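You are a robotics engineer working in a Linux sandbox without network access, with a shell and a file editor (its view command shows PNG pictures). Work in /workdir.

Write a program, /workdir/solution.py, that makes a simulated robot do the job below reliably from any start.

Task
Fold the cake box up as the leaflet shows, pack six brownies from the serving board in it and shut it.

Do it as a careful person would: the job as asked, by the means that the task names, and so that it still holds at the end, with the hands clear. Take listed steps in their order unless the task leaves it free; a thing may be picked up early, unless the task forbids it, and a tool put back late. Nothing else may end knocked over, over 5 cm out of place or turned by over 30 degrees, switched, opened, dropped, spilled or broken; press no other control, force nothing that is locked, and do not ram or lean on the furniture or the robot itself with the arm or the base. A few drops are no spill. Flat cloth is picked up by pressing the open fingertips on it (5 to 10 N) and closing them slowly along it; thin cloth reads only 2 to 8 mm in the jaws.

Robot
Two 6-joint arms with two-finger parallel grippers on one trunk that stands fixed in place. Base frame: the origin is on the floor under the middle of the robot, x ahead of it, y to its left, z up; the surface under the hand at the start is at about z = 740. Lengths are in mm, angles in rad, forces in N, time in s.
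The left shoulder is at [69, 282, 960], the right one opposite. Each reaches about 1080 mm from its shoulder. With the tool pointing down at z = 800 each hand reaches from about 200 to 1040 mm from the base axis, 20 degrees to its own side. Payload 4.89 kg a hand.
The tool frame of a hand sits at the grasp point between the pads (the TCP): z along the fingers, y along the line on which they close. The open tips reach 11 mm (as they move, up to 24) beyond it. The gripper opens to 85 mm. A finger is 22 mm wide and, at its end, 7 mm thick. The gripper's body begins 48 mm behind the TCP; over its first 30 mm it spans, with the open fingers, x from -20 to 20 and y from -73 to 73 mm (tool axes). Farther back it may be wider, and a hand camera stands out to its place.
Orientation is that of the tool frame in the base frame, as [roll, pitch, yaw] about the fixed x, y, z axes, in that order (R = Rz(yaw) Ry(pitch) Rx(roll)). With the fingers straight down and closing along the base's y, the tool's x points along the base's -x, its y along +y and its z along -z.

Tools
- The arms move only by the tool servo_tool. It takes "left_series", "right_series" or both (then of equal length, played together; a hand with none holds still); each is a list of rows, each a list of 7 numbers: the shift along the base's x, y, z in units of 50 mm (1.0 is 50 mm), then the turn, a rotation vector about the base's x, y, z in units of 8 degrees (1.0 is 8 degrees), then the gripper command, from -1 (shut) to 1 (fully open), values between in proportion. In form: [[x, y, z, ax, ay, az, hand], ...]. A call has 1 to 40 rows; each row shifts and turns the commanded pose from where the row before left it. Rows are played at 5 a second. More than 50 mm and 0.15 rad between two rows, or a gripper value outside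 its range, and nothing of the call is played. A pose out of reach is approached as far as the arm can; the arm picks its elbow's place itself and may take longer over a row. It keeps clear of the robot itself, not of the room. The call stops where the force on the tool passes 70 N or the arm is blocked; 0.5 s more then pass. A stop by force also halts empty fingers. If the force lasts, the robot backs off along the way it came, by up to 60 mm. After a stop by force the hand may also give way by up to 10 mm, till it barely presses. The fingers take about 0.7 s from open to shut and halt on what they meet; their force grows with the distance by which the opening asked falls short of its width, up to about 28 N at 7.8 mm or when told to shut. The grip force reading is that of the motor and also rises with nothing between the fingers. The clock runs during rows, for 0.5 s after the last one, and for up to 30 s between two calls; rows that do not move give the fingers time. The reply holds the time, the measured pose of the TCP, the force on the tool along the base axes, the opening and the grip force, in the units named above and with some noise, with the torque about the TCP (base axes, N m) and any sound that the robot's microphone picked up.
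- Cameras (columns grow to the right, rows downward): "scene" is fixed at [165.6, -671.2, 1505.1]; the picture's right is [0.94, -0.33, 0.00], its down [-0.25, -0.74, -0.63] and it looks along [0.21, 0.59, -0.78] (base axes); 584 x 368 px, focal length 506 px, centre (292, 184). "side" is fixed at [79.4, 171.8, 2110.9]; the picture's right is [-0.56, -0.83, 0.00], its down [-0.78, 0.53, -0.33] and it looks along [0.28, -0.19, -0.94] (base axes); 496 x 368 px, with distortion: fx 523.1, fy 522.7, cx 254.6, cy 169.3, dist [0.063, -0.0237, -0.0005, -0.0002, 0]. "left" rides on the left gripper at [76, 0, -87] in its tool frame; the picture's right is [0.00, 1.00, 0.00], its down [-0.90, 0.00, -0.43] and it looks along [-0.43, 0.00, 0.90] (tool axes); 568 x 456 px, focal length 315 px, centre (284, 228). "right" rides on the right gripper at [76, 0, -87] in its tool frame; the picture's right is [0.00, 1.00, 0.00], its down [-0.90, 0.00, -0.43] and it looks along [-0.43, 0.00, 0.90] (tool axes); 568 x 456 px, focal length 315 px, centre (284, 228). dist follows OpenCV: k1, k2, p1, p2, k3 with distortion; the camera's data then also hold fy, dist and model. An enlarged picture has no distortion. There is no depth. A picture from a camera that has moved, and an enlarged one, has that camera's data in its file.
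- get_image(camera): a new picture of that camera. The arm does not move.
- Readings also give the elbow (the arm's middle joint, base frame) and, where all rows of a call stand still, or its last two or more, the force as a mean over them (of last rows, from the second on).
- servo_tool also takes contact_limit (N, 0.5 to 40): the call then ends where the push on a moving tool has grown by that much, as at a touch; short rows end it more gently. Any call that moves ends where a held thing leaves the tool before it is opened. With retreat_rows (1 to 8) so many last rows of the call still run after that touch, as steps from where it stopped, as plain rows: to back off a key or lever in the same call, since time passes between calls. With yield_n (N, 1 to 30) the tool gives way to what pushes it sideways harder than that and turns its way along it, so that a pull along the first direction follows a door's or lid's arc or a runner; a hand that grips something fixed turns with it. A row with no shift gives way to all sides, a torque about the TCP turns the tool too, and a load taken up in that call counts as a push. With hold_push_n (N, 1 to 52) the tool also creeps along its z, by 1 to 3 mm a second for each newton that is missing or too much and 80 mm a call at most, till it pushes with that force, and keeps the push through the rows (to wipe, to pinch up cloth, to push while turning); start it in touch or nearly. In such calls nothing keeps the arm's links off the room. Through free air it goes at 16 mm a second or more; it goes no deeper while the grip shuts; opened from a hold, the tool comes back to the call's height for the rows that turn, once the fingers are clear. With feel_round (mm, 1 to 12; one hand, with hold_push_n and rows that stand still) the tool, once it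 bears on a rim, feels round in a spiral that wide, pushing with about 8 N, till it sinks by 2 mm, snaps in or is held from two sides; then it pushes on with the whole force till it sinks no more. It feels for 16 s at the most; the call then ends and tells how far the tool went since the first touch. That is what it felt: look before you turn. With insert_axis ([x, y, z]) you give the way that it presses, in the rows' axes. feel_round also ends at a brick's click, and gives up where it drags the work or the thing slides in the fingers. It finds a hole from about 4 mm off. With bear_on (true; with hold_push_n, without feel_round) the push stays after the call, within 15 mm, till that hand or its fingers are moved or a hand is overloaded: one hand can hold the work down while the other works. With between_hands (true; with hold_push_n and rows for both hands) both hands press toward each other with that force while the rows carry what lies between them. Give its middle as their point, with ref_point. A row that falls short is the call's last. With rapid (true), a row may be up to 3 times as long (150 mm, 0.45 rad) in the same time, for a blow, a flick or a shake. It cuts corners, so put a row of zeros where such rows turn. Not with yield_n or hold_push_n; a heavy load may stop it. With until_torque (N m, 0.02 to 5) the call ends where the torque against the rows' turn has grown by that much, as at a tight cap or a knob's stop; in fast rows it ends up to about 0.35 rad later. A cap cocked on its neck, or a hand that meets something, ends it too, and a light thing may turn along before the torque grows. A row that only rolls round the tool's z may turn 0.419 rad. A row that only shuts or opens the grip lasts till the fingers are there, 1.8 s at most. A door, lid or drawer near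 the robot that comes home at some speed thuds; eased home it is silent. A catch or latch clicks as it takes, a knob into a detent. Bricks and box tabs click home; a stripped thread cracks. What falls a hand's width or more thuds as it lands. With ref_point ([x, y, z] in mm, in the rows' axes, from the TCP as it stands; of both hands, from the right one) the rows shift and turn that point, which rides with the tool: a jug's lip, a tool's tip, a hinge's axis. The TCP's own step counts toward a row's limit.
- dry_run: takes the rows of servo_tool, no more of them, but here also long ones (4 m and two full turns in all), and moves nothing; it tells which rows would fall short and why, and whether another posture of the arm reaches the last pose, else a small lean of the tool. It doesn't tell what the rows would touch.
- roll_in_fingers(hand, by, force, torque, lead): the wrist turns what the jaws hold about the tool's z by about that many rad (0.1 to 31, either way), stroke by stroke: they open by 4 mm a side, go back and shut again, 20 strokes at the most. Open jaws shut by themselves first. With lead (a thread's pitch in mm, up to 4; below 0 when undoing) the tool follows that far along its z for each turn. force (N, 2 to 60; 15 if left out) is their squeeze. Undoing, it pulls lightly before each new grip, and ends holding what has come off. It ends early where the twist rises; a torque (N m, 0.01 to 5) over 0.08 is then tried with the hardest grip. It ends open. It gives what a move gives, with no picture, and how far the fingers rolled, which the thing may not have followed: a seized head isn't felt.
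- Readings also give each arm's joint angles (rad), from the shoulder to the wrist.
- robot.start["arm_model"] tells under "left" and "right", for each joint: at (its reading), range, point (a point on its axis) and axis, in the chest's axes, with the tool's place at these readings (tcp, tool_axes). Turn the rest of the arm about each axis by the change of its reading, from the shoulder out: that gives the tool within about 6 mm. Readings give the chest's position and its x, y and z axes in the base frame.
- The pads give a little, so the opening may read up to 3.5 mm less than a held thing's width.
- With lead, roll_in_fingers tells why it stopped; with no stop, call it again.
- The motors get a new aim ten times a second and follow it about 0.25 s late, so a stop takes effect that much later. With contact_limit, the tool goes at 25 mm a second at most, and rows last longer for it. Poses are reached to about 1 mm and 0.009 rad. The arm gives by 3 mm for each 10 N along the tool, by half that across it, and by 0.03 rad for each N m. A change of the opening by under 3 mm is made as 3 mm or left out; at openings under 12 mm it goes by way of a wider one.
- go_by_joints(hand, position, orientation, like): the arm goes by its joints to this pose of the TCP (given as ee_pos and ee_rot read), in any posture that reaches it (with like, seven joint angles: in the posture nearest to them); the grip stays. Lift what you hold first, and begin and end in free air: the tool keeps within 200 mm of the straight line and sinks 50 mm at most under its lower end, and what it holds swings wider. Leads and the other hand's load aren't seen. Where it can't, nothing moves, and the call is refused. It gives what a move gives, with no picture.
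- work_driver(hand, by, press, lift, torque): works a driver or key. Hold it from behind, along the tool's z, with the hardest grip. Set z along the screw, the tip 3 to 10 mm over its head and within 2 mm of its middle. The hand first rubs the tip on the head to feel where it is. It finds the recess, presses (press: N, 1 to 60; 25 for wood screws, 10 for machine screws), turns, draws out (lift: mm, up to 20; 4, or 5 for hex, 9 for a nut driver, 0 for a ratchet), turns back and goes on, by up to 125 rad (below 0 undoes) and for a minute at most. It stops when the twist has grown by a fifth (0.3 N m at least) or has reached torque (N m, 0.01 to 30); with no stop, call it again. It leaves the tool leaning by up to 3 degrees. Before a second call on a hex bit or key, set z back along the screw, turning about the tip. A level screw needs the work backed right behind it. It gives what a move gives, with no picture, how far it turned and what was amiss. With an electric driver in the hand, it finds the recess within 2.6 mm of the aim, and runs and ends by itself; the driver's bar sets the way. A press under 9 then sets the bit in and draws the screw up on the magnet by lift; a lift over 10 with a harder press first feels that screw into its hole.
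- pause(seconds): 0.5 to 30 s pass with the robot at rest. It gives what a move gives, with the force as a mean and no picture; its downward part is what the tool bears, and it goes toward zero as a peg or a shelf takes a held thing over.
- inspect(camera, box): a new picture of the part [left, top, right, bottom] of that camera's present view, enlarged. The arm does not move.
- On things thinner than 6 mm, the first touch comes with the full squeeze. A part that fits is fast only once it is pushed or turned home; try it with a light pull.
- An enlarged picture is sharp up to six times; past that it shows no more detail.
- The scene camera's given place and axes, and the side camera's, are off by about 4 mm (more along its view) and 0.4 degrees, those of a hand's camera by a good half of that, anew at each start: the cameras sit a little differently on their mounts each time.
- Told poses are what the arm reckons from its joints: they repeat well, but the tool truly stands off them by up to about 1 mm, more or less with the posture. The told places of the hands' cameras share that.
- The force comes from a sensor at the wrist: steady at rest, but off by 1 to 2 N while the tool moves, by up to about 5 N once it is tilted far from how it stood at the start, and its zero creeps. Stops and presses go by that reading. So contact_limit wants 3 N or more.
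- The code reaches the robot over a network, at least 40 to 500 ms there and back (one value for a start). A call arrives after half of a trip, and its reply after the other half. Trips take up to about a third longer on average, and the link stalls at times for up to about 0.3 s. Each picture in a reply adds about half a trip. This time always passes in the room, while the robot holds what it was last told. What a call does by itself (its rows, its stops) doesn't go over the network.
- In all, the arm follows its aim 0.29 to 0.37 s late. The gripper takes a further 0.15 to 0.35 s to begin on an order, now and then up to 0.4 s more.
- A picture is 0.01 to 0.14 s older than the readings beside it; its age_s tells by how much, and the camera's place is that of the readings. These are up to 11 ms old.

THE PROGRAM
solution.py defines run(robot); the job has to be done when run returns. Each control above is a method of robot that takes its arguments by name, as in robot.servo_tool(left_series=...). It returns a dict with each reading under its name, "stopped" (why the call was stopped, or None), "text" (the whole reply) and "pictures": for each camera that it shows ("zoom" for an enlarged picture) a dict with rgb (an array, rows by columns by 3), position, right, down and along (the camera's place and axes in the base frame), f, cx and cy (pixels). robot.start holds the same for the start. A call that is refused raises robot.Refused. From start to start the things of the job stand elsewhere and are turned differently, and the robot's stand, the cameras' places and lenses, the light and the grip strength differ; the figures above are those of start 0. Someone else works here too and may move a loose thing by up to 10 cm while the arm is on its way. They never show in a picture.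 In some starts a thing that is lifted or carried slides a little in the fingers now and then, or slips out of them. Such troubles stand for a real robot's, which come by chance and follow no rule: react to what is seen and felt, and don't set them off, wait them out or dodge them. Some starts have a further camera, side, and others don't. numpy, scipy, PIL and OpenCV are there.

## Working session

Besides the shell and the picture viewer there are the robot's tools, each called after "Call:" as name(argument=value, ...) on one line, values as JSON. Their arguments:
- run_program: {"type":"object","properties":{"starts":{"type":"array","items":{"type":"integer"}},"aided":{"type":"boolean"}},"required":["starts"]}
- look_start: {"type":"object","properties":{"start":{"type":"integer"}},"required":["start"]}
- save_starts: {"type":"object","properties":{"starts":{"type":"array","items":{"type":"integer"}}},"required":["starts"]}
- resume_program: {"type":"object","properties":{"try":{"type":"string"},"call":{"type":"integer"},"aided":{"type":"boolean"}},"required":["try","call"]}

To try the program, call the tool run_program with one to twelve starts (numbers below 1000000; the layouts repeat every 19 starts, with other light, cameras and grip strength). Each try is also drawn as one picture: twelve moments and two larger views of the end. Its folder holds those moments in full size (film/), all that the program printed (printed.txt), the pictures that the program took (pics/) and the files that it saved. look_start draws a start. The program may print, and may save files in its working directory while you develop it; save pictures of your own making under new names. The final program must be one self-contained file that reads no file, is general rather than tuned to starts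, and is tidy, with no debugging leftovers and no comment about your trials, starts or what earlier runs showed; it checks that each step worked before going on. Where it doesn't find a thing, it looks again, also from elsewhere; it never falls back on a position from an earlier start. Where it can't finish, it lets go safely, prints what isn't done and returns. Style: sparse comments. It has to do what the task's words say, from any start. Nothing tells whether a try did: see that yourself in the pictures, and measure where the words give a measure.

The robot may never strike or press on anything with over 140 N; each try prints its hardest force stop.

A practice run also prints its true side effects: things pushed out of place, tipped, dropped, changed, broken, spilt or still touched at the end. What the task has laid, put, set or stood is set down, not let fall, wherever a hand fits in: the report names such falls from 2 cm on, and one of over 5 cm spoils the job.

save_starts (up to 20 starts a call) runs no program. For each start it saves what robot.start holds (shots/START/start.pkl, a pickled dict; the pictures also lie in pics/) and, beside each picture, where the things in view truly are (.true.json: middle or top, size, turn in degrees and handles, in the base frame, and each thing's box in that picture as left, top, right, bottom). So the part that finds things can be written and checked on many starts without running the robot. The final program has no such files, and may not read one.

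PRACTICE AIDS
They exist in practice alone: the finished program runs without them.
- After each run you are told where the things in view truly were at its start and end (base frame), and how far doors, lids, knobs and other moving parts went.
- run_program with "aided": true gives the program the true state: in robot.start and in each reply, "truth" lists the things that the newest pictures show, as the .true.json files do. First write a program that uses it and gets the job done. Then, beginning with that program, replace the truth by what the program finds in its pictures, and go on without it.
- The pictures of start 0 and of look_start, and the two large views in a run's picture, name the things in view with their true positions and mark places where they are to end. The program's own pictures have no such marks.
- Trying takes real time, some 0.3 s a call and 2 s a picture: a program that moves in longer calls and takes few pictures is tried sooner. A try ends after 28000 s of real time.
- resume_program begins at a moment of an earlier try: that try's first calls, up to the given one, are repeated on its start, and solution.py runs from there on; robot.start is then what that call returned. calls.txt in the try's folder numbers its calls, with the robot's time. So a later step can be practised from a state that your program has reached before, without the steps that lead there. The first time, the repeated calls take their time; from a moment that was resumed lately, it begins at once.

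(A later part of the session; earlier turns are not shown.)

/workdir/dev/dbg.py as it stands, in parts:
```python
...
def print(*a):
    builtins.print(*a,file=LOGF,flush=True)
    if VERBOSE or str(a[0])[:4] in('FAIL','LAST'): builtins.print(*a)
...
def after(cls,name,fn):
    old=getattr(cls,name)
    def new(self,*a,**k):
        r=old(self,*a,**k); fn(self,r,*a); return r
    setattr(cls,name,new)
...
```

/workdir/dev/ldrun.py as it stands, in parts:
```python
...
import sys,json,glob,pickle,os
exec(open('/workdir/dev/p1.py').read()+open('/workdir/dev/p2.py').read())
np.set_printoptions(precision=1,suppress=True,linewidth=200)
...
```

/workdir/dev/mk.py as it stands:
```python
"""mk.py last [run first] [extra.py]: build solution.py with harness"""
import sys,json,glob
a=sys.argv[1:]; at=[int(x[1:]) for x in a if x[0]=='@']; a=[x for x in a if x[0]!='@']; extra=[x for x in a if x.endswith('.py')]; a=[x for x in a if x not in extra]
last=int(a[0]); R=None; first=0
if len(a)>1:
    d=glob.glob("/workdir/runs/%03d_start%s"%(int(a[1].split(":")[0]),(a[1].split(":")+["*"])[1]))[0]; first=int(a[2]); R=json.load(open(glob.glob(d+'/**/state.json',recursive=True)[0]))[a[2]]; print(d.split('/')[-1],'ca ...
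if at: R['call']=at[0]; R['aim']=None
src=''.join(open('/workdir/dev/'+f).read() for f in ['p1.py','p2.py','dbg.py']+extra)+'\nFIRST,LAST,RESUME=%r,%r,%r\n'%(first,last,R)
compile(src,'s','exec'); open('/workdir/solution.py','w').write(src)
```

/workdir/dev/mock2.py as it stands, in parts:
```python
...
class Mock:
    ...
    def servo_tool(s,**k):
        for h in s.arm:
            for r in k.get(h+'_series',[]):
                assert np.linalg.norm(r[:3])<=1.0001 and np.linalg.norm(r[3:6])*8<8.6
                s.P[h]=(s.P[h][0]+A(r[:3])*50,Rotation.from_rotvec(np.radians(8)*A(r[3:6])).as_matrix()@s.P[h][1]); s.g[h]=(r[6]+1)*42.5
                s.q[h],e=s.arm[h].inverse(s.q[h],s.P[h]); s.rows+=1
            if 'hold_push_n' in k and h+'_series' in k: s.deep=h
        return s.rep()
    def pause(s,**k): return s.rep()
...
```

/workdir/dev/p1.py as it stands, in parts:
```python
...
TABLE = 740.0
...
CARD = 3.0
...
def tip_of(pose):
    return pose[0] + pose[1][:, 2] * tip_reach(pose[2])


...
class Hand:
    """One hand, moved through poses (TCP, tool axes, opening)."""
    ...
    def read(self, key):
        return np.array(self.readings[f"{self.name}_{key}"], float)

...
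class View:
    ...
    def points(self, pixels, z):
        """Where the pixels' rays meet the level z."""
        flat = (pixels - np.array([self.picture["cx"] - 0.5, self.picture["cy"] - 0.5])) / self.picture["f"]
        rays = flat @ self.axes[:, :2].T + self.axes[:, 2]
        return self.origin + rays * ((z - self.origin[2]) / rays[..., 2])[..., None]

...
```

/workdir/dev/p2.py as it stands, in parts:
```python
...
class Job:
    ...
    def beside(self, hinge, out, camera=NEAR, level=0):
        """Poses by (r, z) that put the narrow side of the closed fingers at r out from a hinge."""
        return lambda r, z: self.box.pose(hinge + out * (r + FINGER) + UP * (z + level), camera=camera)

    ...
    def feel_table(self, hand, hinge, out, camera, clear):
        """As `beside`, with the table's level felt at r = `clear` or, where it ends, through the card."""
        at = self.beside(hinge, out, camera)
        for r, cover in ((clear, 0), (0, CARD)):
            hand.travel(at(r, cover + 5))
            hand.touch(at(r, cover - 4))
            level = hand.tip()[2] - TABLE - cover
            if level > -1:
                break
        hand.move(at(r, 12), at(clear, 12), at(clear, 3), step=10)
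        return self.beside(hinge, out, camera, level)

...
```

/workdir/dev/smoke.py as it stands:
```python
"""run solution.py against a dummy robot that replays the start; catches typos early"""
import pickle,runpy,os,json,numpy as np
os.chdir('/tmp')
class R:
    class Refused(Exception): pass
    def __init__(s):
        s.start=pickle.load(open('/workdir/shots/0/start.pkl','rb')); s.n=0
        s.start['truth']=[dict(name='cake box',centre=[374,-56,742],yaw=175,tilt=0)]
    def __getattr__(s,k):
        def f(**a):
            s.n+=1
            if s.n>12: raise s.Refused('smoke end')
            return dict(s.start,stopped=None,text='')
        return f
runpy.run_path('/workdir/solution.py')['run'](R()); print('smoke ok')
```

Call:
resume_program(try="210_start342", call=218)

```text
start 342: the program ran to its end; ended at 600 s after 23 calls; force stops 2, the hardest at 70 N; side effects: brownie box lid is still touched; picture: runs/211_start342/film.png
truly, at the start (base frame, mm): cake box middle [374.0, -56.0, 742.0], turned 175.0 degrees; brownie middle [551.0, 113.0, 759.0], turned -96.0 degrees; cake box inside top [373.0, -57.0, 743.0], turned 175.0 degrees; brownie middle [552.0, 40.0, 759.0], turned -91.0 degrees; brownie middle [551.0, 185.0, 759.0], turned -89.0 degrees; brownie middle [545.0, -175.0, 759.0], turned -90.0 degrees; brownie middle [544.0, -31.0, 759.0], turned -87.0 degrees; brownie middle [544.0, -103.0, 759.0], turned -94.0 degrees; leaflet middle [737.0, -6.0, 873.0], turned -89.0 degrees; serving board middle [550.0, 5.0, 744.0], turned -92.0 degrees; snowman head middle [553.0, 413.0, 767.0], turned -90.0 degrees; fir tree middle [649.0, 438.0, 790.0], turned -90.0 degrees; cake box left front ear middle [484.0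, 42.0, 742.0], turned to -0.0 degrees (shut 90.0, open 0.0); fence panel middle [605.0, 438.0, 766.0], turned -90.0 degrees; cake box left lid wing middle [446.0, -273.0, 741.0], turned to 0.0 degrees (shut 90.0, open 0.0); cake box inner wall middle [387.0, 95.0, 742.0], turned to 0.0 degrees (shut 90.0, open 0.0)
truly, at the end (base frame, mm): cake box middle [355.0, 44.0, 789.0], turned 179.0 degrees; brownie middle [551.0, 113.0, 759.0], turned -96.0 degrees; cake box inside top [355.0, 42.0, 789.0], turned 179.0 degrees; brownie middle [552.0, 40.0, 759.0], turned -91.0 degrees; brownie middle [551.0, 185.0, 759.0], turned -89.0 degrees; brownie middle [545.0, -175.0, 759.0], turned -90.0 degrees; brownie middle [544.0, -31.0, 759.0], turned -87.0 degrees; brownie middle [544.0, -103.0, 759.0], turned -94.0 degrees; cake box right lid wing middle [261.0, -150.0, 742.0], turned to 0.7 degrees (shut 90.0, open 0.0); cake box back wall middle [354.0, -48.0, 742.0], turned to 33.4 degrees (shut 90.0, open 0.0); cake box lid middle [353.0, -149.0, 742.0], turned to -0.3 degrees (shut 90.0, open 0.0); cake box left back ear middle [414.0, -40.0, 758.0], turned to 82.0 degrees (shut 90.0, open 0.0); cake box right back ear middle [294.0, -38.0, 758.0], turned to 82.0 degrees (shut 90.0, open 0.0); cake box left lid wing middle [429.0, -153.0, 756.0], turned to 93.5 degrees (shut 90.0, open 0.0); cake box lid flap middle [351.0, -246.0, 742.0], turned to 0.2 degrees (shut 90.0, open 0.0); cake box left side middle [437.0, 32.0, 805.0], turned to 88.4 degrees (shut 90.0, open 0.0)
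truly, parts that move: cake box left front ear turns from 90 (shut) to 0 (open) degrees: -0 at the start, -39.7 to 152.8 on the way, 89.5 at the end; cake box left lid wing turns from 90 (shut) to 0 (open) degrees: 0 at the start, 0 to 172 on the way, 93.5 at the end; cake box inner wall turns from 90 (shut) to 0 (open) degrees: 0 at the start, -0.9 to 105.8 on the way, 95.9 at the end; cake box left back ear turns from 90 (shut) to 0 (open) degrees: 0 at the start, -39.6 to 153.6 on the way, 82 at the end; cake box lid flap turns from 90 (shut) to 0 (open) degrees: -0 at the start, -0 to 0.2 on the way, 0.2 at the end; cake box lid turns from 90 (shut) to 0 (open) degrees: 0.1 at the start, -0.4 to 0.9 on the way, -0.3 at the end; cake box wall top turns from 90 (shut) to 0 (open) degrees: 0 at the start, 0 to 98.4 on the way, 83 at the end; cake box front wall turns from 90 (shut) to 0 (open) degrees: -0 at the start, -0.1 to 91.4 on the way, 89.2 at the end
-163.   763.7] [0.2 0.1 0.6] None L [0.9 0.1 0.9] stopped in row 2 (right hand): the force on the tool changed by as muc
time: 580.9
left_ee_pos: [352.8, -91.1, 764.8]
left_ee_rot: [-2.54, 0.005, 3.122]
left_contact_force: [0.9, 0.1, 0.9]
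left_moment: [-0.14, 0.08, -0.03]
left_gripper_width: 0.0
left_grasp_force: 32.3
left_joint angles: [0.618, 0.63, 0.0, 2.218, 3.222, 1.087, 0.691]
left_elbow: [260.0, 269.0, 1303.0]
right_ee_pos: [227.4, -163.0, 763.7]
right_ee_rot: [3.141, 0.002, 3.136]
right_contact_force: [0.2, 0.1, 0.6]
right_moment: [-0.03, -0.03, 0.03]
right_gripper_width: 0.0
right_grasp_force: 32.2
right_joint angles: [0.543, 0.145, 0.0, 2.7, 2.847, 1.571, 0.548]
right_elbow: [109.1, -381.9, 1381.0]
right joints allow a turn about the tool's z of: [2.443, -3.491]
chest position: [-0.1, 0.1, 960.1]
chest axes: [[1.0, 0.0, 0.0], [0.0, 1.0, 0.0], [0.0, 0.0, 1.0]]
stops so far: 1, the hardest at 70 N
stopped in row 2 (right hand): the force on the tool changed by as much as was asked; the commanded po
  pause t582.10 [ 227.4 -163.   763.7] [ 0.1 -0.1  0.7] [0.17, 0.03, 0.43] L [0.5 0.2 0.5] 
  pause t583.40 [ 227.4 -163.   763.7] [0.2 0.2 0.4] [0.14, 0.08, 0.35] L [0.2 0.6 0.8] 
  pause t584.50 [ 227.4 -163.   763.7] [0.3 0.  0.3] [0.16, 0.07, 0.4] L [0.4 0.5 0.3] 
up t586.80 [ 227.3 -162.8  768.9] [ 0.1 -0.1  0.2] [0.02, -0.3, 0.24] L [0.4 0.6 0.5] 
touch t588.60 [ 225.6 -163.5  764.6] [-1.4 -2.2  1.1] None L [-1.   0.6  1.3] stopped in row 6 (right hand): the force on the tool changed by as muc
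  pause t589.90 [ 226.1 -163.1  764.1] [ 0.1 -0.3  0.9] [-0.72, -1.02, 7.56] L [ 0.1  0.1 -0.8] stopped (right hand): the force on the tool passed its limit at 70 N (
  pause t591.00 [ 226.1 -162.8  763.9] [0.6 0.  0.8] [0.4, -0.17, 0.86] L [ 0.9 -0.2 -1.4] 
  pause t592.20 [ 226.1 -162.8  763.9] [ 0.3 -0.3  0.1] [0.43, -0.21, 0.29] L [ 0.9  0.1 -1.1] 
up t593.60 [ 225.9 -163.1  768.7] [ 0.1 -0.3 -0.3] [0.17, -0.19, -0.2] L [ 0.9  0.1 -1. ] 
touch t595.40 [ 226.1 -163.   763.7] [ 0.2 -0.2  0.3] None L [ 1.3  0.3 -0.8] stopped in row 6 (right hand): the force on the tool changed by as muc
  pause t596.60 [ 226.1 -163.   763.7] [ 0.2 -0.2  0.4] [0.34, -0.27, 0.4] L [ 1.4  0.4 -1. ] 
  pause t597.80 [ 226.1 -163.   763.7] [ 0.4 -0.2  0.3] [0.33, -0.24, 0.27] L [ 1.1 -0.1 -1. ] 
  pause t599.00 [ 226.1 -163.   763.7] [ 0.3 -0.3  0.4] [0.34, -0.23, 0.24] L [ 0.6 -0.1 -1. ] 
up t600.30 [ 226.  -162.9  769. ] [ 0.4  0.  -0.1] [0.35, -0.16, 0.07] L [ 0.8 -0.1 -0.9]
```

```bash
cd /workdir && cat runs/211_start342/printed.txt | head -14 | cut -c1-220
```

```text
start t564.10 [ 226.1 -163.2  768.8] [ 0.5 -0.1  0.5] None L [-5.6  2.5 49.3] 
retreat t567.10 [ 225.9 -162.8  768.6] [ 0.3 -0.7  0.2] [0.22, -0.69, 0.25] L [-5.1  3.5 49.6] 
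  pause t568.30 [ 225.9 -162.7  768.6] [ 0.3 -0.6  0.1] [0.32, -0.7, 0.2] L [-4.9  3.  49.4] 
retreat t571.50 [ 226.6 -162.8  768.8] [0.5 0.  0.8] [0.35, -0.1, 0.54] L [-5.   3.3 49. ] 
  pause t572.60 [ 226.6 -162.8  768.8] [0.6 0.  0.4] [0.39, 0.01, 0.59] L [-4.8  3.1 49.5] 
retreat t575.70 [ 226.5 -162.5  768.7] [0.4 0.2 0.4] [0.11, 0.01, 0.21] L [-4.8  2.9 49.2] 
  pause t576.90 [ 226.5 -162.5  768.7] [0.3 0.2 0.2] [0.39, 0.24, 0.23] L [-4.6  3.  49.5] 
retreat t578.70 [ 227.4 -163.1  763.9] [ 0.  -0.1  0.8] None L [-1.1  3.1  4. ] stopped in row 6 (right hand): the force on the tool passed its limit 
  pause t579.90 [ 227.4 -163.   763.8] [ 0.2 -0.2  0.3] [0.15, 0.04, 0.7] L [-1.3  1.9  3.6] 
time: 579.9
left_ee_pos: [352.9, -91.1, 764.5]
left_ee_rot: [-2.54, 0.005, 3.121]
left_contact_force
touch t580.90 [ 227.4 -163.   763.7] [0.2 0.1 0.6] None L [0.9 0.1 0.9] stopped in row 2 (right hand): the force on the tool changed by as muc
```

```bash
cd /workdir && cat > solution.py <<'E'
import numpy as np
np.set_printoptions(precision=2,suppress=True,linewidth=200)
def run(robot):
    def show(tag,r): print(tag,np.array(r['right_ee_pos']),'%.1f'%r['right_contact_force'][2],'L %.0f'%r['left_contact_force'][2],(r.get('stopped') or '')[40:70],end=' | ')
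    Z=[0]*6+[-1]
    def mv(x,y,z): return robot.servo_tool(right_series=[[x/50,y/50,z/50,0,0,0,-1],Z,Z])
    mv(0,0,3); mv(30,0,0)
    dn=[[0,0,-1.5/50,0,0,0,-1]]*6
    for k in range(14):
        r=robot.servo_tool(right_series=dn,contact_limit=3); show('touch',r)
        r=robot.pause(seconds=0.6); show('pause',r); print()
        r=mv(0,(-1)**k*3,5)
E
```

```text
(no output)
```

Call:
resume_program(try="210_start342", call=218)

```text
start 342: the program ran to its end; ended at 629 s after 44 calls; force stops 0; side effects: brownie box lid is still touched; picture: runs/212_start342/film.png
truly, at the start (base frame, mm): cake box middle [374.0, -56.0, 742.0], turned 175.0 degrees; brownie middle [551.0, 113.0, 759.0], turned -96.0 degrees; cake box inside top [373.0, -57.0, 743.0], turned 175.0 degrees; brownie middle [552.0, 40.0, 759.0], turned -91.0 degrees; brownie middle [551.0, 185.0, 759.0], turned -89.0 degrees; brownie middle [545.0, -175.0, 759.0], turned -90.0 degrees; brownie middle [544.0, -31.0, 759.0], turned -87.0 degrees; brownie middle [544.0, -103.0, 759.0], turned -94.0 degrees; leaflet middle [737.0, -6.0, 873.0], turned -89.0 degrees; serving board middle [550.0, 5.0, 744.0], turned -92.0 degrees; snowman head middle [553.0, 413.0, 767.0], turned -90.0 degrees; fir tree middle [649.0, 438.0, 790.0], turned -90.0 degrees; cake box left front ear middle [484.0, 42.0, 742.0], turned to -0.0 degrees (shut 90.0, open 0.0); fence panel middle [605.0, 438.0, 766.0], turned -90.0 degrees; cake box left lid wing middle [446.0, -273.0, 741.0], turned to 0.0 degrees (shut 90.0, open 0.0); cake box inner wall middle [387.0, 95.0, 742.0], turned to 0.0 degrees (shut 90.0, open 0.0)
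truly, at the end (base frame, mm): cake box middle [355.0, 42.0, 791.0], turned 179.0 degrees; brownie middle [551.0, 113.0, 759.0], turned -96.0 degrees; brownie middle [552.0, 40.0, 759.0], turned -91.0 degrees; brownie middle [551.0, 185.0, 759.0], turned -89.0 degrees; brownie middle [545.0, -175.0, 759.0], turned -90.0 degrees; brownie middle [544.0, -31.0, 759.0], turned -87.0 degrees; brownie middle [544.0, -103.0, 759.0], turned -94.0 degrees; cake box right lid wing middle [260.0, -151.0, 742.0], turned to 0.6 degrees (shut 90.0, open 0.0); cake box back wall middle [354.0, -49.0, 741.0], turned to 34.3 degrees (shut 90.0, open 0.0); cake box lid middle [352.0, -150.0, 741.0], turned to 0.3 degrees (shut 90.0, open 0.0); cake box left back ear middle [414.0, -41.0, 758.0], turned to 82.2 degrees (shut 90.0, open 0.0); cake box right back ear middle [294.0, -39.0, 758.0], turned to 82.2 degrees (shut 90.0, open 0.0); cake box left lid wing middle [428.0, -153.0, 756.0], turned to 93.5 degrees (shut 90.0, open 0.0); cake box lid flap middle [351.0, -246.0, 742.0], turned to 0.2 degrees (shut 90.0, open 0.0); cake box left side middle [437.0, 30.0, 807.0], turned to 88.4 degrees (shut 90.0, open 0.0); cake box right side middle [273.0, 33.0, 807.0], turned to 88.4 degrees (shut 90.0, open 0.0)
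truly, parts that move: cake box left front ear turns from 90 (shut) to 0 (open) degrees: -0 at the start, -0 to -0 on the way, -0 at the end; cake box left lid wing turns from 90 (shut) to 0 (open) degrees: 0 at the start, 0 to 93.5 on the way, 93.5 at the end; cake box inner wall turns from 90 (shut) to 0 (open) degrees: 0 at the start, 0 to 0 on the way, 0 at the end; cake box right lid wing turns from 90 (shut) to 0 (open) degrees: 0.7 at the start, 0.5 to 0.8 on the way, 0.6 at the end; cake box back wall turns from 90 (shut) to 0 (open) degrees: 34.4 at the start, 34.3 to 34.4 on the way, 34.3 at the end; cake box lid turns from 90 (shut) to 0 (open) degrees: 0.3 at the start, 0.3 to 0.3 on the way, 0.3 at the end; cake box left back ear turns from 90 (shut) to 0 (open) degrees: 82.2 at the start, 82.2 to 82.2 on the way, 82.2 at the end; cake box right back ear turns from 90 (shut) to 0 (open) degrees: 82.3 at the start, 82.2 to 82.3 on the way, 82.2 at the end
touch [ 256.5 -162.6  767. ] 1.2 L 50  on the tool changed by as muc | pause [ 256.5 -162.6  767.1] 1.1 L 50  | 
touch [ 256.6 -159.4  767.1] 0.7 L 50  on the tool changed by as muc | pause [ 256.6 -159.5  767.2] 0.4 L 49  | 
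touch [ 255.9 -162.9  767.1] 1.0 L 49  on the tool changed by as muc | pause [ 256.9 -162.5  767.4] 0.7 L 49  | 
touch [ 256.9 -159.4  767.2] 0.9 L 49  on the tool changed by as muc | pause [ 256.9 -159.4  767.2] 0.7 L 49  | 
touch [ 256.6 -163.1  766.9] 0.7 L 50  on the tool changed by as muc | pause [ 256.6 -163.2  767. ] 0.3 L 49  | 
touch [ 256.6 -160.2  766.9] 1.0 L 49  on the tool changed by as muc | pause [ 256.6 -160.3  766.9] 0.8 L 50  | 
touch [ 256.2 -163.3  767. ] 1.2 L 49  on the tool changed by as muc | pause [ 256.9 -162.9  767.3] 0.2 L 49  | 
touch [ 257.2 -159.8  767. ] 1.2 L 50  on the tool changed by as muc | pause [ 257.2 -159.9  767. ] 0.9 L 49  | 
touch [ 255.9 -162.8  766.9] 1.1 L 49  on the tool changed by as muc | pause [ 256.8 -162.5  767.2] 0.6 L 49  | 
touch [ 256.5 -160.   767.3] 0.9 L 49  on the tool changed by as muc | pause [ 256.6 -160.   767.3] 0.6 L 49  | 
touch [ 256.6 -162.5  766.9] 0.7 L 49  on the tool changed by as muc | pause [ 256.8 -163.   767.2] 0.5 L 49  | 
touch [ 256.5 -159.9  767. ] 1.4 L 49  on the tool changed by as muc | pause [ 256.4 -159.9  767. ] 1.0 L 49  | 
touch [ 256.4 -162.5  767. ] 1.2 L 49  on the tool changed by as muc | pause [ 256.3 -162.5  767.1] 1.1 L 49  | 
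touch [ 256.7 -159.5  767.2] 0.7 L 49  on the tool changed by as muc | pause [ 256.7 -159.5  767.2] 0.9 L 49  |
```

```bash
cd /workdir && python - <<'E'
s=open('dev/p2.py').read()
old='''        """As `beside`, with the table's level felt at r = `clear` or, where it ends, through the card."""
        at = self.beside(hinge, out, camera)
        for r, cover in ((clear, 0), (0, CARD)):
'''
new='''        """As `beside`, with the table's level felt at r = `clear`.

        Where the table ends, or a tightly bent arm would chatter on it, it is felt through the card.
        """
        at = self.beside(hinge, out, camera)
        cramped = np.linalg.norm((at(clear, 0)[0] - hand.arm.points[0])[:2]) < 260
        for r, cover in [(0, CARD)] if cramped else [(clear, 0), (0, CARD)]:
'''
assert old in s
open('dev/p2.py','w').write(s.replace(old,new))
E
cat > dev/e_s5.py <<'E'

def _p(*a): builtins.print(*a,end='; ')
_kp=Hand.keep_pressing
def _kp2(h):
    if h.push and h.read('contact_force')[2]<h.push/2: _p('LAPSE',h.robot.n,h.read('contact_force'))
    _kp(h)
Hand.keep_pressing=_kp2
after(Job,'fold_panel',lambda j,r,*a:_p('panel',r))
def _ft(j,r,hand,hinge,out,camera,clear):
    p=r(clear,0); _p('feel d%.0f lev%.2f'%(np.linalg.norm((p[0]-hand.arm.points[0])[:2]),tip_of(p)[2]-TABLE))
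after(Job,'feel_table',_ft)
E
python dev/mk.py 5 e_s5.py
```

```text
(no output)
```

Call:
run_program(starts=[342,304,323,310], aided=true)

```text
start 342: the program ran to its end; ended at 640 s after 241 calls; force stops 0; side effects: none; picture: runs/213_start342/film.png
truly, at the start (base frame, mm): cake box middle [374.0, -56.0, 742.0], turned 175.0 degrees; brownie middle [551.0, 113.0, 759.0], turned -96.0 degrees; cake box inside top [373.0, -57.0, 743.0], turned 175.0 degrees; brownie middle [552.0, 40.0, 759.0], turned -91.0 degrees; brownie middle [551.0, 185.0, 759.0], turned -89.0 degrees; brownie middle [545.0, -175.0, 759.0], turned -90.0 degrees; brownie middle [544.0, -31.0, 759.0], turned -87.0 degrees; brownie middle [544.0, -103.0, 759.0], turned -94.0 degrees; leaflet middle [737.0, -6.0, 873.0], turned -89.0 degrees; serving board middle [550.0, 5.0, 744.0], turned -92.0 degrees; snowman head middle [553.0, 413.0, 767.0], turned -90.0 degrees; fir tree middle [649.0, 438.0, 790.0], turned -90.0 degrees; cake box left front ear middle [484.0, 42.0, 742.0], turned to -0.0 degrees (shut 90.0, open 0.0); fence panel middle [605.0, 438.0, 766.0], turned -90.0 degrees; cake box left lid wing middle [446.0, -273.0, 741.0], turned to 0.0 degrees (shut 90.0, open 0.0); cake box inner wall middle [387.0, 95.0, 742.0], turned to 0.0 degrees (shut 90.0, open 0.0)
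truly, at the end (base frame, mm): cake box middle [353.0, 58.0, 741.0], turned -180.0 degrees; brownie middle [551.0, 113.0, 759.0], turned -96.0 degrees; cake box inside top [353.0, 56.0, 743.0], turned -180.0 degrees; brownie middle [552.0, 40.0, 759.0], turned -91.0 degrees; brownie middle [551.0, 185.0, 759.0], turned -89.0 degrees; brownie middle [545.0, -175.0, 759.0], turned -90.0 degrees; brownie middle [544.0, -31.0, 759.0], turned -87.0 degrees; brownie middle [544.0, -103.0, 759.0], turned -94.0 degrees; cake box left back ear middle [414.0, -28.0, 761.0], turned to 81.5 degrees (shut 90.0, open 0.0); cake box right back ear middle [293.0, -29.0, 761.0], turned to 81.3 degrees (shut 90.0, open 0.0); cake box back wall middle [354.0, -46.0, 752.0], turned to 31.6 degrees (shut 90.0, open 0.0); cake box left side middle [435.0, 58.0, 761.0], turned to 88.4 degrees (shut 90.0, open 0.0); cake box right side middle [271.0, 57.0, 761.0], turned to 88.3 degrees (shut 90.0, open 0.0); cake box wall top middle [353.0, 141.0, 781.0], turned to 80.5 degrees (shut 90.0, open 0.0); cake box lid middle [354.0, -132.0, 804.0], turned to -0.6 degrees (shut 90.0, open 0.0); cake box left lid wing middle [430.0, -126.0, 818.0], turned to 93.6 degrees (shut 90.0, open 0.0)
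truly, parts that move: cake box left front ear turns from 90 (shut) to 0 (open) degrees: -0 at the start, -37.4 to 155.4 on the way, 89.5 at the end; cake box left lid wing turns from 90 (shut) to 0 (open) degrees: 0 at the start, 0 to 172 on the way, 93.6 at the end; cake box inner wall turns from 90 (shut) to 0 (open) degrees: 0 at the start, -1.6 to 109.2 on the way, 98.3 at the end; cake box left back ear turns from 90 (shut) to 0 (open) degrees: 0 at the start, -37.3 to 157.8 on the way, 81.5 at the end; cake box lid flap turns from 90 (shut) to 0 (open) degrees: -0 at the start, -0 to 96.5 on the way, 50.3 at the end; cake box lid turns from 90 (shut) to 0 (open) degrees: 0.1 at the start, -0.6 to 0.9 on the way, -0.6 at the end; cake box wall top turns from 90 (shut) to 0 (open) degrees: 0 at the start, 0 to 100.9 on the way, 80.5 at the end; cake box front wall turns from 90 (shut) to 0 (open) degrees: -0 at the start, -0 to 91.2 on the way, 89.3 at the end
feel d482 lev0.30; panel False; feel d482 lev0.30; panel True; feel d554 lev0.40; panel True; feel d341 lev0.20; feel d490 lev0.00; panel True; feel d306 lev0.40; panel True; feel d324 lev0.60; panel True; LAST 5 folding the lid's wings and flap call 241 t640 bw=32 Lbe=82 Llidwg=94 Ls=88 lid=-1 Rbe=81 Rs=88 wtop=80

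start 304: the program ran to its end; ended at 623 s after 230 calls; force stops 0; side effects: none; picture: runs/213_start304/film.png
truly, at the start (base frame, mm): cake box middle [374.0, -56.0, 742.0], turned 175.0 degrees; brownie middle [551.0, 113.0, 759.0], turned -96.0 degrees; cake box inside top [373.0, -57.0, 743.0], turned 175.0 degrees; brownie middle [552.0, 41.0, 759.0], turned -91.0 degrees; brownie middle [551.0, 185.0, 759.0], turned -89.0 degrees; brownie middle [545.0, -175.0, 759.0], turned -90.0 degrees; brownie middle [544.0, -31.0, 759.0], turned -87.0 degrees; brownie middle [544.0, -103.0, 759.0], turned -94.0 degrees; fir tree middle [649.0, 438.0, 790.0], turned -90.0 degrees; snowman head middle [553.0, 413.0, 767.0], turned -90.0 degrees; fence panel middle [605.0, 438.0, 766.0], turned -90.0 degrees; snowman body middle [553.0, 463.0, 766.0], turned -90.0 degrees; candy stick middle [553.0, 511.0, 776.0], turned -90.0 degrees; slotted rack middle [565.0, 485.0, 750.0], turned -90.0 degrees; fir tree middle [649.0, 532.0, 790.0], turned -90.0 degrees; wafer roll middle [494.0, 485.0, 762.0], turned 0.0 degrees
truly, at the end (base frame, mm): cake box middle [353.0, 61.0, 741.0], turned 179.0 degrees; brownie middle [551.0, 113.0, 759.0], turned -96.0 degrees; cake box inside top [353.0, 60.0, 743.0], turned 179.0 degrees; brownie middle [552.0, 41.0, 759.0], turned -91.0 degrees; brownie middle [551.0, 185.0, 759.0], turned -89.0 degrees; brownie middle [545.0, -175.0, 759.0], turned -90.0 degrees; brownie middle [544.0, -31.0, 759.0], turned -87.0 degrees; brownie middle [544.0, -103.0, 759.0], turned -94.0 degrees; cake box right back ear middle [292.0, -25.0, 761.0], turned to 81.5 degrees (shut 90.0, open 0.0); cake box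 left back ear middle [412.0, -26.0, 761.0], turned to 81.5 degrees (shut 90.0, open 0.0); cake box back wall middle [352.0, -42.0, 752.0], turned to 31.9 degrees (shut 90.0, open 0.0); cake box right side middle [271.0, 62.0, 761.0], turned to 88.4 degrees (shut 90.0, open 0.0); cake box left side middle [435.0, 60.0, 761.0], turned to 88.4 degrees (shut 90.0, open 0.0); cake box wall top middle [354.0, 145.0, 781.0], turned to 82.0 degrees (shut 90.0, open 0.0); cake box lid middle [351.0, -128.0, 805.0], turned to -0.6 degrees (shut 90.0, open 0.0); cake box right lid wing middle [275.0, -122.0, 819.0], turned to 94.0 degrees (shut 90.0, open 0.0)
truly, parts that move: cake box left lid wing turns from 90 (shut) to 0 (open) degrees: 0 at the start, 0 to 172 on the way, 93.8 at the end; cake box left back ear turns from 90 (shut) to 0 (open) degrees: 0 at the start, -32.3 to 153.5 on the way, 81.5 at the end; cake box inner wall turns from 90 (shut) to 0 (open) degrees: 0 at the start, -1.1 to 105.6 on the way, 96.9 at the end; cake box wall top turns from 90 (shut) to 0 (open) degrees: 0 at the start, 0 to 98.7 on the way, 82 at the end; cake box front wall turns from 90 (shut) to 0 (open) degrees: -0 at the start, -0.1 to 90.7 on the way, 89.3 at the end; cake box left front ear turns from 90 (shut) to 0 (open) degrees: -0 at the start, -32.3 to 152.8 on the way, 89.5 at the end; cake box right front ear turns from 90 (shut) to 0 (open) degrees: -0 at the start, -36.5 to 159.4 on the way, 89.5 at the end; cake box back wall turns from 90 (shut) to 0 (open) degrees: -0.1 at the start, -0.4 to 90.1 on the way, 31.9 at the end
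feel d482 lev0.90; panel True; feel d555 lev0.60; panel True; feel d343 lev0.60; feel d487 lev0.10; panel True; feel d307 lev0.30; panel True; feel d320 lev0.30; panel True; LAST 5 folding the lid's wings and flap call 230 t623 bw=32 Lbe=82 Ls=88 lid=-1 Rbe=82 Rlidwg=94 Rs=88 wtop=82

start 323: the program ran to its end; ended at 640 s after 230 calls; force stops 0; side effects: none; picture: runs/213_start323/film.png
truly, at the start (base frame, mm): cake box middle [374.0, -56.0, 742.0], turned 175.0 degrees; brownie middle [551.0, 113.0, 759.0], turned -96.0 degrees; cake box inside top [373.0, -57.0, 743.0], turned 175.0 degrees; brownie middle [552.0, 40.0, 759.0], turned -91.0 degrees; brownie middle [551.0, 185.0, 759.0], turned -89.0 degrees; brownie middle [545.0, -175.0, 759.0], turned -90.0 degrees; brownie middle [544.0, -31.0, 759.0], turned -87.0 degrees; brownie middle [544.0, -103.0, 759.0], turned -94.0 degrees; cake box left lid wing middle [446.0, -273.0, 741.0], turned to 0.0 degrees (shut 90.0, open 0.0); cake box left back ear middle [465.0, -170.0, 742.0], turned to 0.0 degrees (shut 90.0, open 0.0); cake box lid middle [355.0, -262.0, 741.0], turned to 0.1 degrees (shut 90.0, open 0.0); cake box lid flap middle [347.0, -358.0, 741.0], turned to -0.0 degrees (shut 90.0, open 0.0); cake box back wall middle [364.0, -162.0, 742.0], turned to -0.1 degrees (shut 90.0, open 0.0); leaflet middle [737.0, -6.0, 873.0], turned -89.0 degrees; fir tree middle [649.0, 438.0, 790.0], turned -90.0 degrees; snowman head middle [553.0, 413.0, 767.0], turned -90.0 degrees
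truly, at the end (base frame, mm): cake box middle [353.0, 60.0, 741.0], turned 180.0 degrees; brownie middle [551.0, 113.0, 759.0], turned -96.0 degrees; cake box inside top [353.0, 59.0, 743.0], turned 180.0 degrees; brownie middle [552.0, 40.0, 759.0], turned -91.0 degrees; brownie middle [551.0, 185.0, 759.0], turned -89.0 degrees; brownie middle [545.0, -175.0, 759.0], turned -90.0 degrees; brownie middle [544.0, -31.0, 759.0], turned -87.0 degrees; brownie middle [544.0, -103.0, 759.0], turned -94.0 degrees; cake box right back ear middle [293.0, -26.0, 761.0], turned to 82.1 degrees (shut 90.0, open 0.0); cake box left back ear middle [412.0, -26.0, 761.0], turned to 82.0 degrees (shut 90.0, open 0.0); cake box back wall middle [353.0, -43.0, 752.0], turned to 32.1 degrees (shut 90.0, open 0.0); cake box right side middle [271.0, 60.0, 761.0], turned to 88.7 degrees (shut 90.0, open 0.0); cake box left side middle [435.0, 60.0, 761.0], turned to 88.7 degrees (shut 90.0, open 0.0); cake box wall top middle [353.0, 144.0, 781.0], turned to 86.7 degrees (shut 90.0, open 0.0); cake box lid middle [352.0, -129.0, 805.0], turned to -0.6 degrees (shut 90.0, open 0.0); cake box right lid wing middle [276.0, -123.0, 819.0], turned to 93.9 degrees (shut 90.0, open 0.0)
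truly, parts that move: cake box left lid wing turns from 90 (shut) to 0 (open) degrees: 0 at the start, 0 to 172 on the way, 94.1 at the end; cake box left back ear turns from 90 (shut) to 0 (open) degrees: 0 at the start, -30.8 to 153.1 on the way, 82 at the end; cake box lid turns from 90 (shut) to 0 (open) degrees: 0.1 at the start, -0.6 to 0.9 on the way, -0.6 at the end; cake box lid flap turns from 90 (shut) to 0 (open) degrees: -0 at the start, -0 to 99.5 on the way, 52 at the end; cake box back wall turns from 90 (shut) to 0 (open) degrees: -0.1 at the start, -0.4 to 90.2 on the way, 32.1 at the end; cake box left side turns from 90 (shut) to 0 (open) degrees: -0 at the start, -0 to 147.4 on the way, 88.7 at the end; cake box right lid wing turns from 90 (shut) to 0 (open) degrees: 0 at the start, 0 to 172 on the way, 93.9 at the end; cake box inner wall turns from 90 (shut) to 0 (open) degrees: 0 at the start, 0 to 106.7 on the way, 92.3 at the end
feel d484 lev0.90; panel True; feel d555 lev0.80; panel True; feel d343 lev0.80; feel d488 lev-0.60; panel True; feel d307 lev-0.10; panel True; feel d322 lev-0.10; panel True; LAST 5 folding the lid's wings and flap call 230 t640 bw=32 Lbe=82 Ls=89 lid=-1 Rbe=82 Rlidwg=94 Rs=89 wtop=87

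start 310: the program ran to its end; ended at 662 s after 241 calls; force stops 0; side effects: none; picture: runs/213_start310/film.png
truly, at the start (base frame, mm): cake box middle [414.0, 48.0, 741.0], turned 153.0 degrees; brownie middle [651.0, 30.0, 759.0], turned -86.0 degrees; cake box inside top [413.0, 46.0, 743.0], turned 153.0 degrees; brownie middle [644.0, 102.0, 759.0], turned -91.0 degrees; brownie middle [649.0, -42.0, 759.0], turned -82.0 degrees; brownie middle [636.0, 173.0, 759.0], turned -84.0 degrees; brownie middle [656.0, -114.0, 759.0], turned -89.0 degrees; brownie middle [664.0, -186.0, 759.0], turned -85.0 degrees; cake box inner wall middle [482.0, 183.0, 741.0], turned to 0.0 degrees (shut 90.0, open 0.0); cake box wall top middle [472.0, 163.0, 741.0], turned to 0.0 degrees (shut 90.0, open 0.0); cake box front wall middle [462.0, 143.0, 741.0], turned to -0.0 degrees (shut 90.0, open 0.0); snowman head middle [653.0, 413.0, 767.0], turned -90.0 degrees; cake box left front ear middle [552.0, 99.0, 741.0], turned to -0.0 degrees (shut 90.0, open 0.0); cake box right front ear middle [372.0, 189.0, 741.0], turned to 0.0 degrees (shut 90.0, open 0.0); snowman body middle [653.0, 463.0, 766.0], turned -90.0 degrees; wafer roll middle [595.0, 485.0, 762.0], turned 0.0 degrees
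truly, at the end (base frame, mm): cake box middle [458.0, -10.0, 741.0], turned -175.0 degrees; brownie middle [651.0, 30.0, 759.0], turned -86.0 degrees; cake box inside top [458.0, -12.0, 743.0], turned -175.0 degrees; brownie middle [644.0, 102.0, 759.0], turned -91.0 degrees; brownie middle [649.0, -42.0, 759.0], turned -82.0 degrees; brownie middle [636.0, 173.0, 759.0], turned -84.0 degrees; brownie middle [656.0, -114.0, 759.0], turned -89.0 degrees; brownie middle [664.0, -186.0, 759.0], turned -85.0 degrees; cake box right back ear middle [406.0, -102.0, 761.0], turned to 81.6 degrees (shut 90.0, open 0.0); cake box left back ear middle [525.0, -91.0, 761.0], turned to 81.6 degrees (shut 90.0, open 0.0); cake box back wall middle [467.0, -113.0, 752.0], turned to 31.8 degrees (shut 90.0, open 0.0); cake box right side middle [376.0, -18.0, 761.0], turned to 88.4 degrees (shut 90.0, open 0.0); cake box left side middle [540.0, -3.0, 761.0], turned to 88.4 degrees (shut 90.0, open 0.0); cake box wall top middle [450.0, 73.0, 781.0], turned to 83.3 degrees (shut 90.0, open 0.0); cake box lid middle [475.0, -199.0, 804.0], turned to -0.6 degrees (shut 90.0, open 0.0); cake box right lid wing middle [399.0, -200.0, 818.0], turned to 93.8 degrees (shut 90.0, open 0.0)
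truly, parts that move: cake box inner wall turns from 90 (shut) to 0 (open) degrees: 0 at the start, -2.1 to 110.1 on the way, 95.5 at the end; cake box wall top turns from 90 (shut) to 0 (open) degrees: 0 at the start, 0 to 108.6 on the way, 83.3 at the end; cake box front wall turns from 90 (shut) to 0 (open) degrees: -0 at the start, -0.1 to 91 on the way, 89.2 at the end; cake box left front ear turns from 90 (shut) to 0 (open) degrees: -0 at the start, -36.4 to 153.1 on the way, 89.5 at the end; cake box right front ear turns from 90 (shut) to 0 (open) degrees: 0 at the start, -36.3 to 156.9 on the way, 89.5 at the end; cake box left lid wing turns from 90 (shut) to 0 (open) degrees: 0 at the start, 0 to 172 on the way, 93.5 at the end; cake box left back ear turns from 90 (shut) to 0 (open) degrees: 0 at the start, -36.3 to 153.6 on the way, 81.6 at the end; cake box lid turns from 90 (shut) to 0 (open) degrees: 0 at the start, -0.6 to 0.8 on the way, -0.6 at the end
feel d561 lev0.50; panel True; feel d669 lev0.50; panel True; feel d453 lev0.50; feel d453 lev0.50; feel d578 lev0.50; panel True; feel d342 lev0.70; panel True; feel d433 lev0.20; panel True; LAST 5 folding the lid's wings and flap call 241 t662 bw=32 Lbe=82 Ls=88 lid=-1 Rbe=82 Rlidwg=94 Rs=88 wtop=83
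```

```bash
cd /workdir && sed -i 's/hand.arm.points\[0\])\[:2\]) < 260/hand.arm.points[0])[:2]) < 330/' dev/p2.py && grep -n "cramped" dev/p2.py && python dev/mk.py 5 e_s5.py
```

```text
213:        cramped = np.linalg.norm((at(clear, 0)[0] - hand.arm.points[0])[:2]) < 330
214:        for r, cover in [(0, CARD)] if cramped else [(clear, 0), (0, CARD)]:
```

Call:
run_program(starts=[342,304,323], aided=true)

```text
start 342: the program ran to its end; ended at 611 s after 230 calls; force stops 0; side effects: none; picture: runs/214_start342/film.png
truly, at the start (base frame, mm): cake box middle [374.0, -56.0, 742.0], turned 175.0 degrees; brownie middle [551.0, 113.0, 759.0], turned -96.0 degrees; cake box inside top [373.0, -57.0, 743.0], turned 175.0 degrees; brownie middle [552.0, 40.0, 759.0], turned -91.0 degrees; brownie middle [551.0, 185.0, 759.0], turned -89.0 degrees; brownie middle [545.0, -175.0, 759.0], turned -90.0 degrees; brownie middle [544.0, -31.0, 759.0], turned -87.0 degrees; brownie middle [544.0, -103.0, 759.0], turned -94.0 degrees; leaflet middle [737.0, -6.0, 873.0], turned -89.0 degrees; serving board middle [550.0, 5.0, 744.0], turned -92.0 degrees; snowman head middle [553.0, 413.0, 767.0], turned -90.0 degrees; fir tree middle [649.0, 438.0, 790.0], turned -90.0 degrees; cake box left front ear middle [484.0, 42.0, 742.0], turned to -0.0 degrees (shut 90.0, open 0.0); fence panel middle [605.0, 438.0, 766.0], turned -90.0 degrees; cake box left lid wing middle [446.0, -273.0, 741.0], turned to 0.0 degrees (shut 90.0, open 0.0); cake box inner wall middle [387.0, 95.0, 742.0], turned to 0.0 degrees (shut 90.0, open 0.0)
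truly, at the end (base frame, mm): cake box middle [353.0, 59.0, 741.0], turned -180.0 degrees; brownie middle [551.0, 113.0, 759.0], turned -96.0 degrees; cake box inside top [353.0, 58.0, 743.0], turned -180.0 degrees; brownie middle [552.0, 40.0, 759.0], turned -91.0 degrees; brownie middle [551.0, 185.0, 759.0], turned -89.0 degrees; brownie middle [545.0, -175.0, 759.0], turned -90.0 degrees; brownie middle [544.0, -31.0, 759.0], turned -87.0 degrees; brownie middle [544.0, -103.0, 759.0], turned -94.0 degrees; cake box left back ear middle [413.0, -27.0, 761.0], turned to 81.4 degrees (shut 90.0, open 0.0); cake box right back ear middle [293.0, -28.0, 761.0], turned to 81.4 degrees (shut 90.0, open 0.0); cake box back wall middle [353.0, -44.0, 752.0], turned to 31.5 degrees (shut 90.0, open 0.0); cake box left side middle [435.0, 60.0, 761.0], turned to 88.4 degrees (shut 90.0, open 0.0); cake box right side middle [270.0, 59.0, 761.0], turned to 88.4 degrees (shut 90.0, open 0.0); cake box wall top middle [352.0, 143.0, 781.0], turned to 82.1 degrees (shut 90.0, open 0.0); cake box lid middle [354.0, -131.0, 804.0], turned to -0.6 degrees (shut 90.0, open 0.0); cake box left lid wing middle [430.0, -125.0, 818.0], turned to 93.4 degrees (shut 90.0, open 0.0)
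truly, parts that move: cake box left front ear turns from 90 (shut) to 0 (open) degrees: -0 at the start, -38.8 to 153.4 on the way, 89.5 at the end; cake box left lid wing turns from 90 (shut) to 0 (open) degrees: 0 at the start, 0 to 172 on the way, 93.4 at the end; cake box inner wall turns from 90 (shut) to 0 (open) degrees: 0 at the start, -0.5 to 109.9 on the way, 96.7 at the end; cake box left back ear turns from 90 (shut) to 0 (open) degrees: 0 at the start, -38.8 to 155.9 on the way, 81.4 at the end; cake box lid flap turns from 90 (shut) to 0 (open) degrees: -0 at the start, -0 to 97.2 on the way, 50.6 at the end; cake box wall top turns from 90 (shut) to 0 (open) degrees: 0 at the start, 0 to 99.4 on the way, 82.1 at the end; cake box lid turns from 90 (shut) to 0 (open) degrees: 0.1 at the start, -0.6 to 0.9 on the way, -0.6 at the end; cake box front wall turns from 90 (shut) to 0 (open) degrees: -0 at the start, -0.1 to 91.6 on the way, 89.3 at the end
feel d482 lev0.30; panel True; feel d554 lev0.40; panel True; feel d341 lev0.60; feel d491 lev0.50; panel True; feel d306 lev0.50; panel True; feel d325 lev0.20; panel True; LAST 5 folding the lid's wings and flap call 230 t611 bw=32 Lbe=81 Llidwg=93 Ls=88 lid=-1 Rbe=81 Rs=88 wtop=82

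start 304: the program ran to its end; ended at 623 s after 231 calls; force stops 0; side effects: none; picture: runs/214_start304/film.png
truly, at the start (base frame, mm): cake box middle [374.0, -56.0, 742.0], turned 175.0 degrees; brownie middle [551.0, 113.0, 759.0], turned -96.0 degrees; cake box inside top [373.0, -57.0, 743.0], turned 175.0 degrees; brownie middle [552.0, 41.0, 759.0], turned -91.0 degrees; brownie middle [551.0, 185.0, 759.0], turned -89.0 degrees; brownie middle [545.0, -175.0, 759.0], turned -90.0 degrees; brownie middle [544.0, -31.0, 759.0], turned -87.0 degrees; brownie middle [544.0, -103.0, 759.0], turned -94.0 degrees; fir tree middle [649.0, 438.0, 790.0], turned -90.0 degrees; snowman head middle [553.0, 413.0, 767.0], turned -90.0 degrees; fence panel middle [605.0, 438.0, 766.0], turned -90.0 degrees; snowman body middle [553.0, 463.0, 766.0], turned -90.0 degrees; candy stick middle [553.0, 511.0, 776.0], turned -90.0 degrees; slotted rack middle [565.0, 485.0, 750.0], turned -90.0 degrees; fir tree middle [649.0, 532.0, 790.0], turned -90.0 degrees; wafer roll middle [494.0, 485.0, 762.0], turned 0.0 degrees
truly, at the end (base frame, mm): cake box middle [353.0, 62.0, 741.0], turned 180.0 degrees; brownie middle [551.0, 113.0, 759.0], turned -96.0 degrees; cake box inside top [353.0, 61.0, 743.0], turned 180.0 degrees; brownie middle [552.0, 41.0, 759.0], turned -91.0 degrees; brownie middle [551.0, 185.0, 759.0], turned -89.0 degrees; brownie middle [545.0, -175.0, 759.0], turned -90.0 degrees; brownie middle [544.0, -31.0, 759.0], turned -87.0 degrees; brownie middle [544.0, -103.0, 759.0], turned -94.0 degrees; cake box right back ear middle [293.0, -24.0, 761.0], turned to 82.5 degrees (shut 90.0, open 0.0); cake box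 left back ear middle [413.0, -24.0, 761.0], turned to 81.4 degrees (shut 90.0, open 0.0); cake box back wall middle [353.0, -41.0, 752.0], turned to 31.9 degrees (shut 90.0, open 0.0); cake box right side middle [271.0, 62.0, 761.0], turned to 88.5 degrees (shut 90.0, open 0.0); cake box left side middle [435.0, 62.0, 761.0], turned to 88.3 degrees (shut 90.0, open 0.0); cake box wall top middle [353.0, 146.0, 781.0], turned to 80.6 degrees (shut 90.0, open 0.0); cake box lid middle [353.0, -127.0, 805.0], turned to -0.6 degrees (shut 90.0, open 0.0); cake box right lid wing middle [277.0, -122.0, 819.0], turned to 94.1 degrees (shut 90.0, open 0.0)
truly, parts that move: cake box left lid wing turns from 90 (shut) to 0 (open) degrees: 0 at the start, 0 to 172 on the way, 93.7 at the end; cake box left back ear turns from 90 (shut) to 0 (open) degrees: 0 at the start, -36.9 to 152 on the way, 81.4 at the end; cake box inner wall turns from 90 (shut) to 0 (open) degrees: 0 at the start, -0.3 to 109 on the way, 98.2 at the end; cake box wall top turns from 90 (shut) to 0 (open) degrees: 0 at the start, 0 to 102.4 on the way, 80.6 at the end; cake box front wall turns from 90 (shut) to 0 (open) degrees: -0 at the start, -0 to 91.1 on the way, 89.3 at the end; cake box left front ear turns from 90 (shut) to 0 (open) degrees: -0 at the start, -36.9 to 153.7 on the way, 89.5 at the end; cake box right front ear turns from 90 (shut) to 0 (open) degrees: -0 at the start, -35.9 to 157.6 on the way, 89.5 at the end; cake box back wall turns from 90 (shut) to 0 (open) degrees: -0.1 at the start, -0.4 to 90.1 on the way, 31.9 at the end
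feel d482 lev0.80; panel True; feel d554 lev0.80; panel True; feel d341 lev0.80; feel d490 lev0.30; panel True; feel d308 lev0.50; panel True; feel d323 lev0.30; panel True; LAST 5 folding the lid's wings and flap call 231 t623 bw=32 Lbe=81 Ls=88 lid=-1 Rbe=82 Rlidwg=94 Rs=88 wtop=81

start 323: the program ran to its end; ended at 648 s after 230 calls; force stops 0; side effects: none; picture: runs/214_start323/film.png
truly, at the start (base frame, mm): cake box middle [374.0, -56.0, 742.0], turned 175.0 degrees; brownie middle [551.0, 113.0, 759.0], turned -96.0 degrees; cake box inside top [373.0, -57.0, 743.0], turned 175.0 degrees; brownie middle [552.0, 40.0, 759.0], turned -91.0 degrees; brownie middle [551.0, 185.0, 759.0], turned -89.0 degrees; brownie middle [545.0, -175.0, 759.0], turned -90.0 degrees; brownie middle [544.0, -31.0, 759.0], turned -87.0 degrees; brownie middle [544.0, -103.0, 759.0], turned -94.0 degrees; cake box left lid wing middle [446.0, -273.0, 741.0], turned to 0.0 degrees (shut 90.0, open 0.0); cake box left back ear middle [465.0, -170.0, 742.0], turned to 0.0 degrees (shut 90.0, open 0.0); cake box lid middle [355.0, -262.0, 741.0], turned to 0.1 degrees (shut 90.0, open 0.0); cake box lid flap middle [347.0, -358.0, 741.0], turned to -0.0 degrees (shut 90.0, open 0.0); cake box back wall middle [364.0, -162.0, 742.0], turned to -0.1 degrees (shut 90.0, open 0.0); leaflet middle [737.0, -6.0, 873.0], turned -89.0 degrees; fir tree middle [649.0, 438.0, 790.0], turned -90.0 degrees; snowman head middle [553.0, 413.0, 767.0], turned -90.0 degrees
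truly, at the end (base frame, mm): cake box middle [350.0, 61.0, 741.0], turned 180.0 degrees; brownie middle [551.0, 113.0, 759.0], turned -96.0 degrees; cake box inside top [350.0, 60.0, 743.0], turned 180.0 degrees; brownie middle [552.0, 40.0, 759.0], turned -91.0 degrees; brownie middle [551.0, 185.0, 759.0], turned -89.0 degrees; brownie middle [545.0, -175.0, 759.0], turned -90.0 degrees; brownie middle [544.0, -31.0, 759.0], turned -87.0 degrees; brownie middle [544.0, -103.0, 759.0], turned -94.0 degrees; cake box right back ear middle [290.0, -25.0, 761.0], turned to 81.8 degrees (shut 90.0, open 0.0); cake box left back ear middle [410.0, -25.0, 761.0], turned to 81.8 degrees (shut 90.0, open 0.0); cake box back wall middle [350.0, -42.0, 752.0], turned to 32.2 degrees (shut 90.0, open 0.0); cake box right side middle [268.0, 62.0, 761.0], turned to 88.5 degrees (shut 90.0, open 0.0); cake box left side middle [432.0, 61.0, 761.0], turned to 88.5 degrees (shut 90.0, open 0.0); cake box wall top middle [351.0, 145.0, 781.0], turned to 83.8 degrees (shut 90.0, open 0.0); cake box lid middle [350.0, -128.0, 805.0], turned to -0.6 degrees (shut 90.0, open 0.0); cake box right lid wing middle [274.0, -122.0, 819.0], turned to 94.1 degrees (shut 90.0, open 0.0)
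truly, parts that move: cake box left lid wing turns from 90 (shut) to 0 (open) degrees: 0 at the start, 0 to 172 on the way, 93.9 at the end; cake box left back ear turns from 90 (shut) to 0 (open) degrees: 0 at the start, -30.5 to 153.8 on the way, 81.8 at the end; cake box lid turns from 90 (shut) to 0 (open) degrees: 0.1 at the start, -0.6 to 1 on the way, -0.6 at the end; cake box lid flap turns from 90 (shut) to 0 (open) degrees: -0 at the start, -0 to 98.6 on the way, 51.9 at the end; cake box back wall turns from 90 (shut) to 0 (open) degrees: -0.1 at the start, -0.2 to 90.6 on the way, 32.2 at the end; cake box left side turns from 90 (shut) to 0 (open) degrees: -0 at the start, -0 to 147.3 on the way, 88.5 at the end; cake box right lid wing turns from 90 (shut) to 0 (open) degrees: 0 at the start, 0 to 172 on the way, 94.1 at the end; cake box inner wall turns from 90 (shut) to 0 (open) degrees: 0 at the start, 0 to 110.1 on the way, 95.1 at the end
feel d484 lev0.90; panel True; feel d553 lev1.10; panel True; feel d340 lev0.90; feel d487 lev-0.20; panel True; feel d307 lev-0.20; panel True; feel d320 lev-0.10; panel True; LAST 5 folding the lid's wings and flap call 230 t648 bw=32 Lbe=82 Ls=88 lid=-1 Rbe=82 Rlidwg=94 Rs=88 wtop=84
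```

```bash
cd /workdir && cat dev/p1.py dev/p2.py > solution.py && python dev/smoke.py; cp solution.py dev/sol_215.py; cp dev/p1.py dev/p1_215.py; cp dev/p2.py dev/p2_215.py; awk 'length>110' solution.py | wc -l; wc -l solution.py; grep -n "truth\|open(\|print(" solution.py
```

```text
Stopped, as smoke end. Not done: finding the things, folding the sides, folding the ears, rolling the front wall, folding the back wall, folding the lid's wings and flap, pressing the tabs home, packing the brownies, shutting the box.
smoke ok
0
1357 solution.py
1355:            print(f"Stopped, as {trouble}. Not done: {', '.join(name for name, _ in steps[done:])}.")
1357:    print("The box is folded, packed with six brownies and shut.")
```

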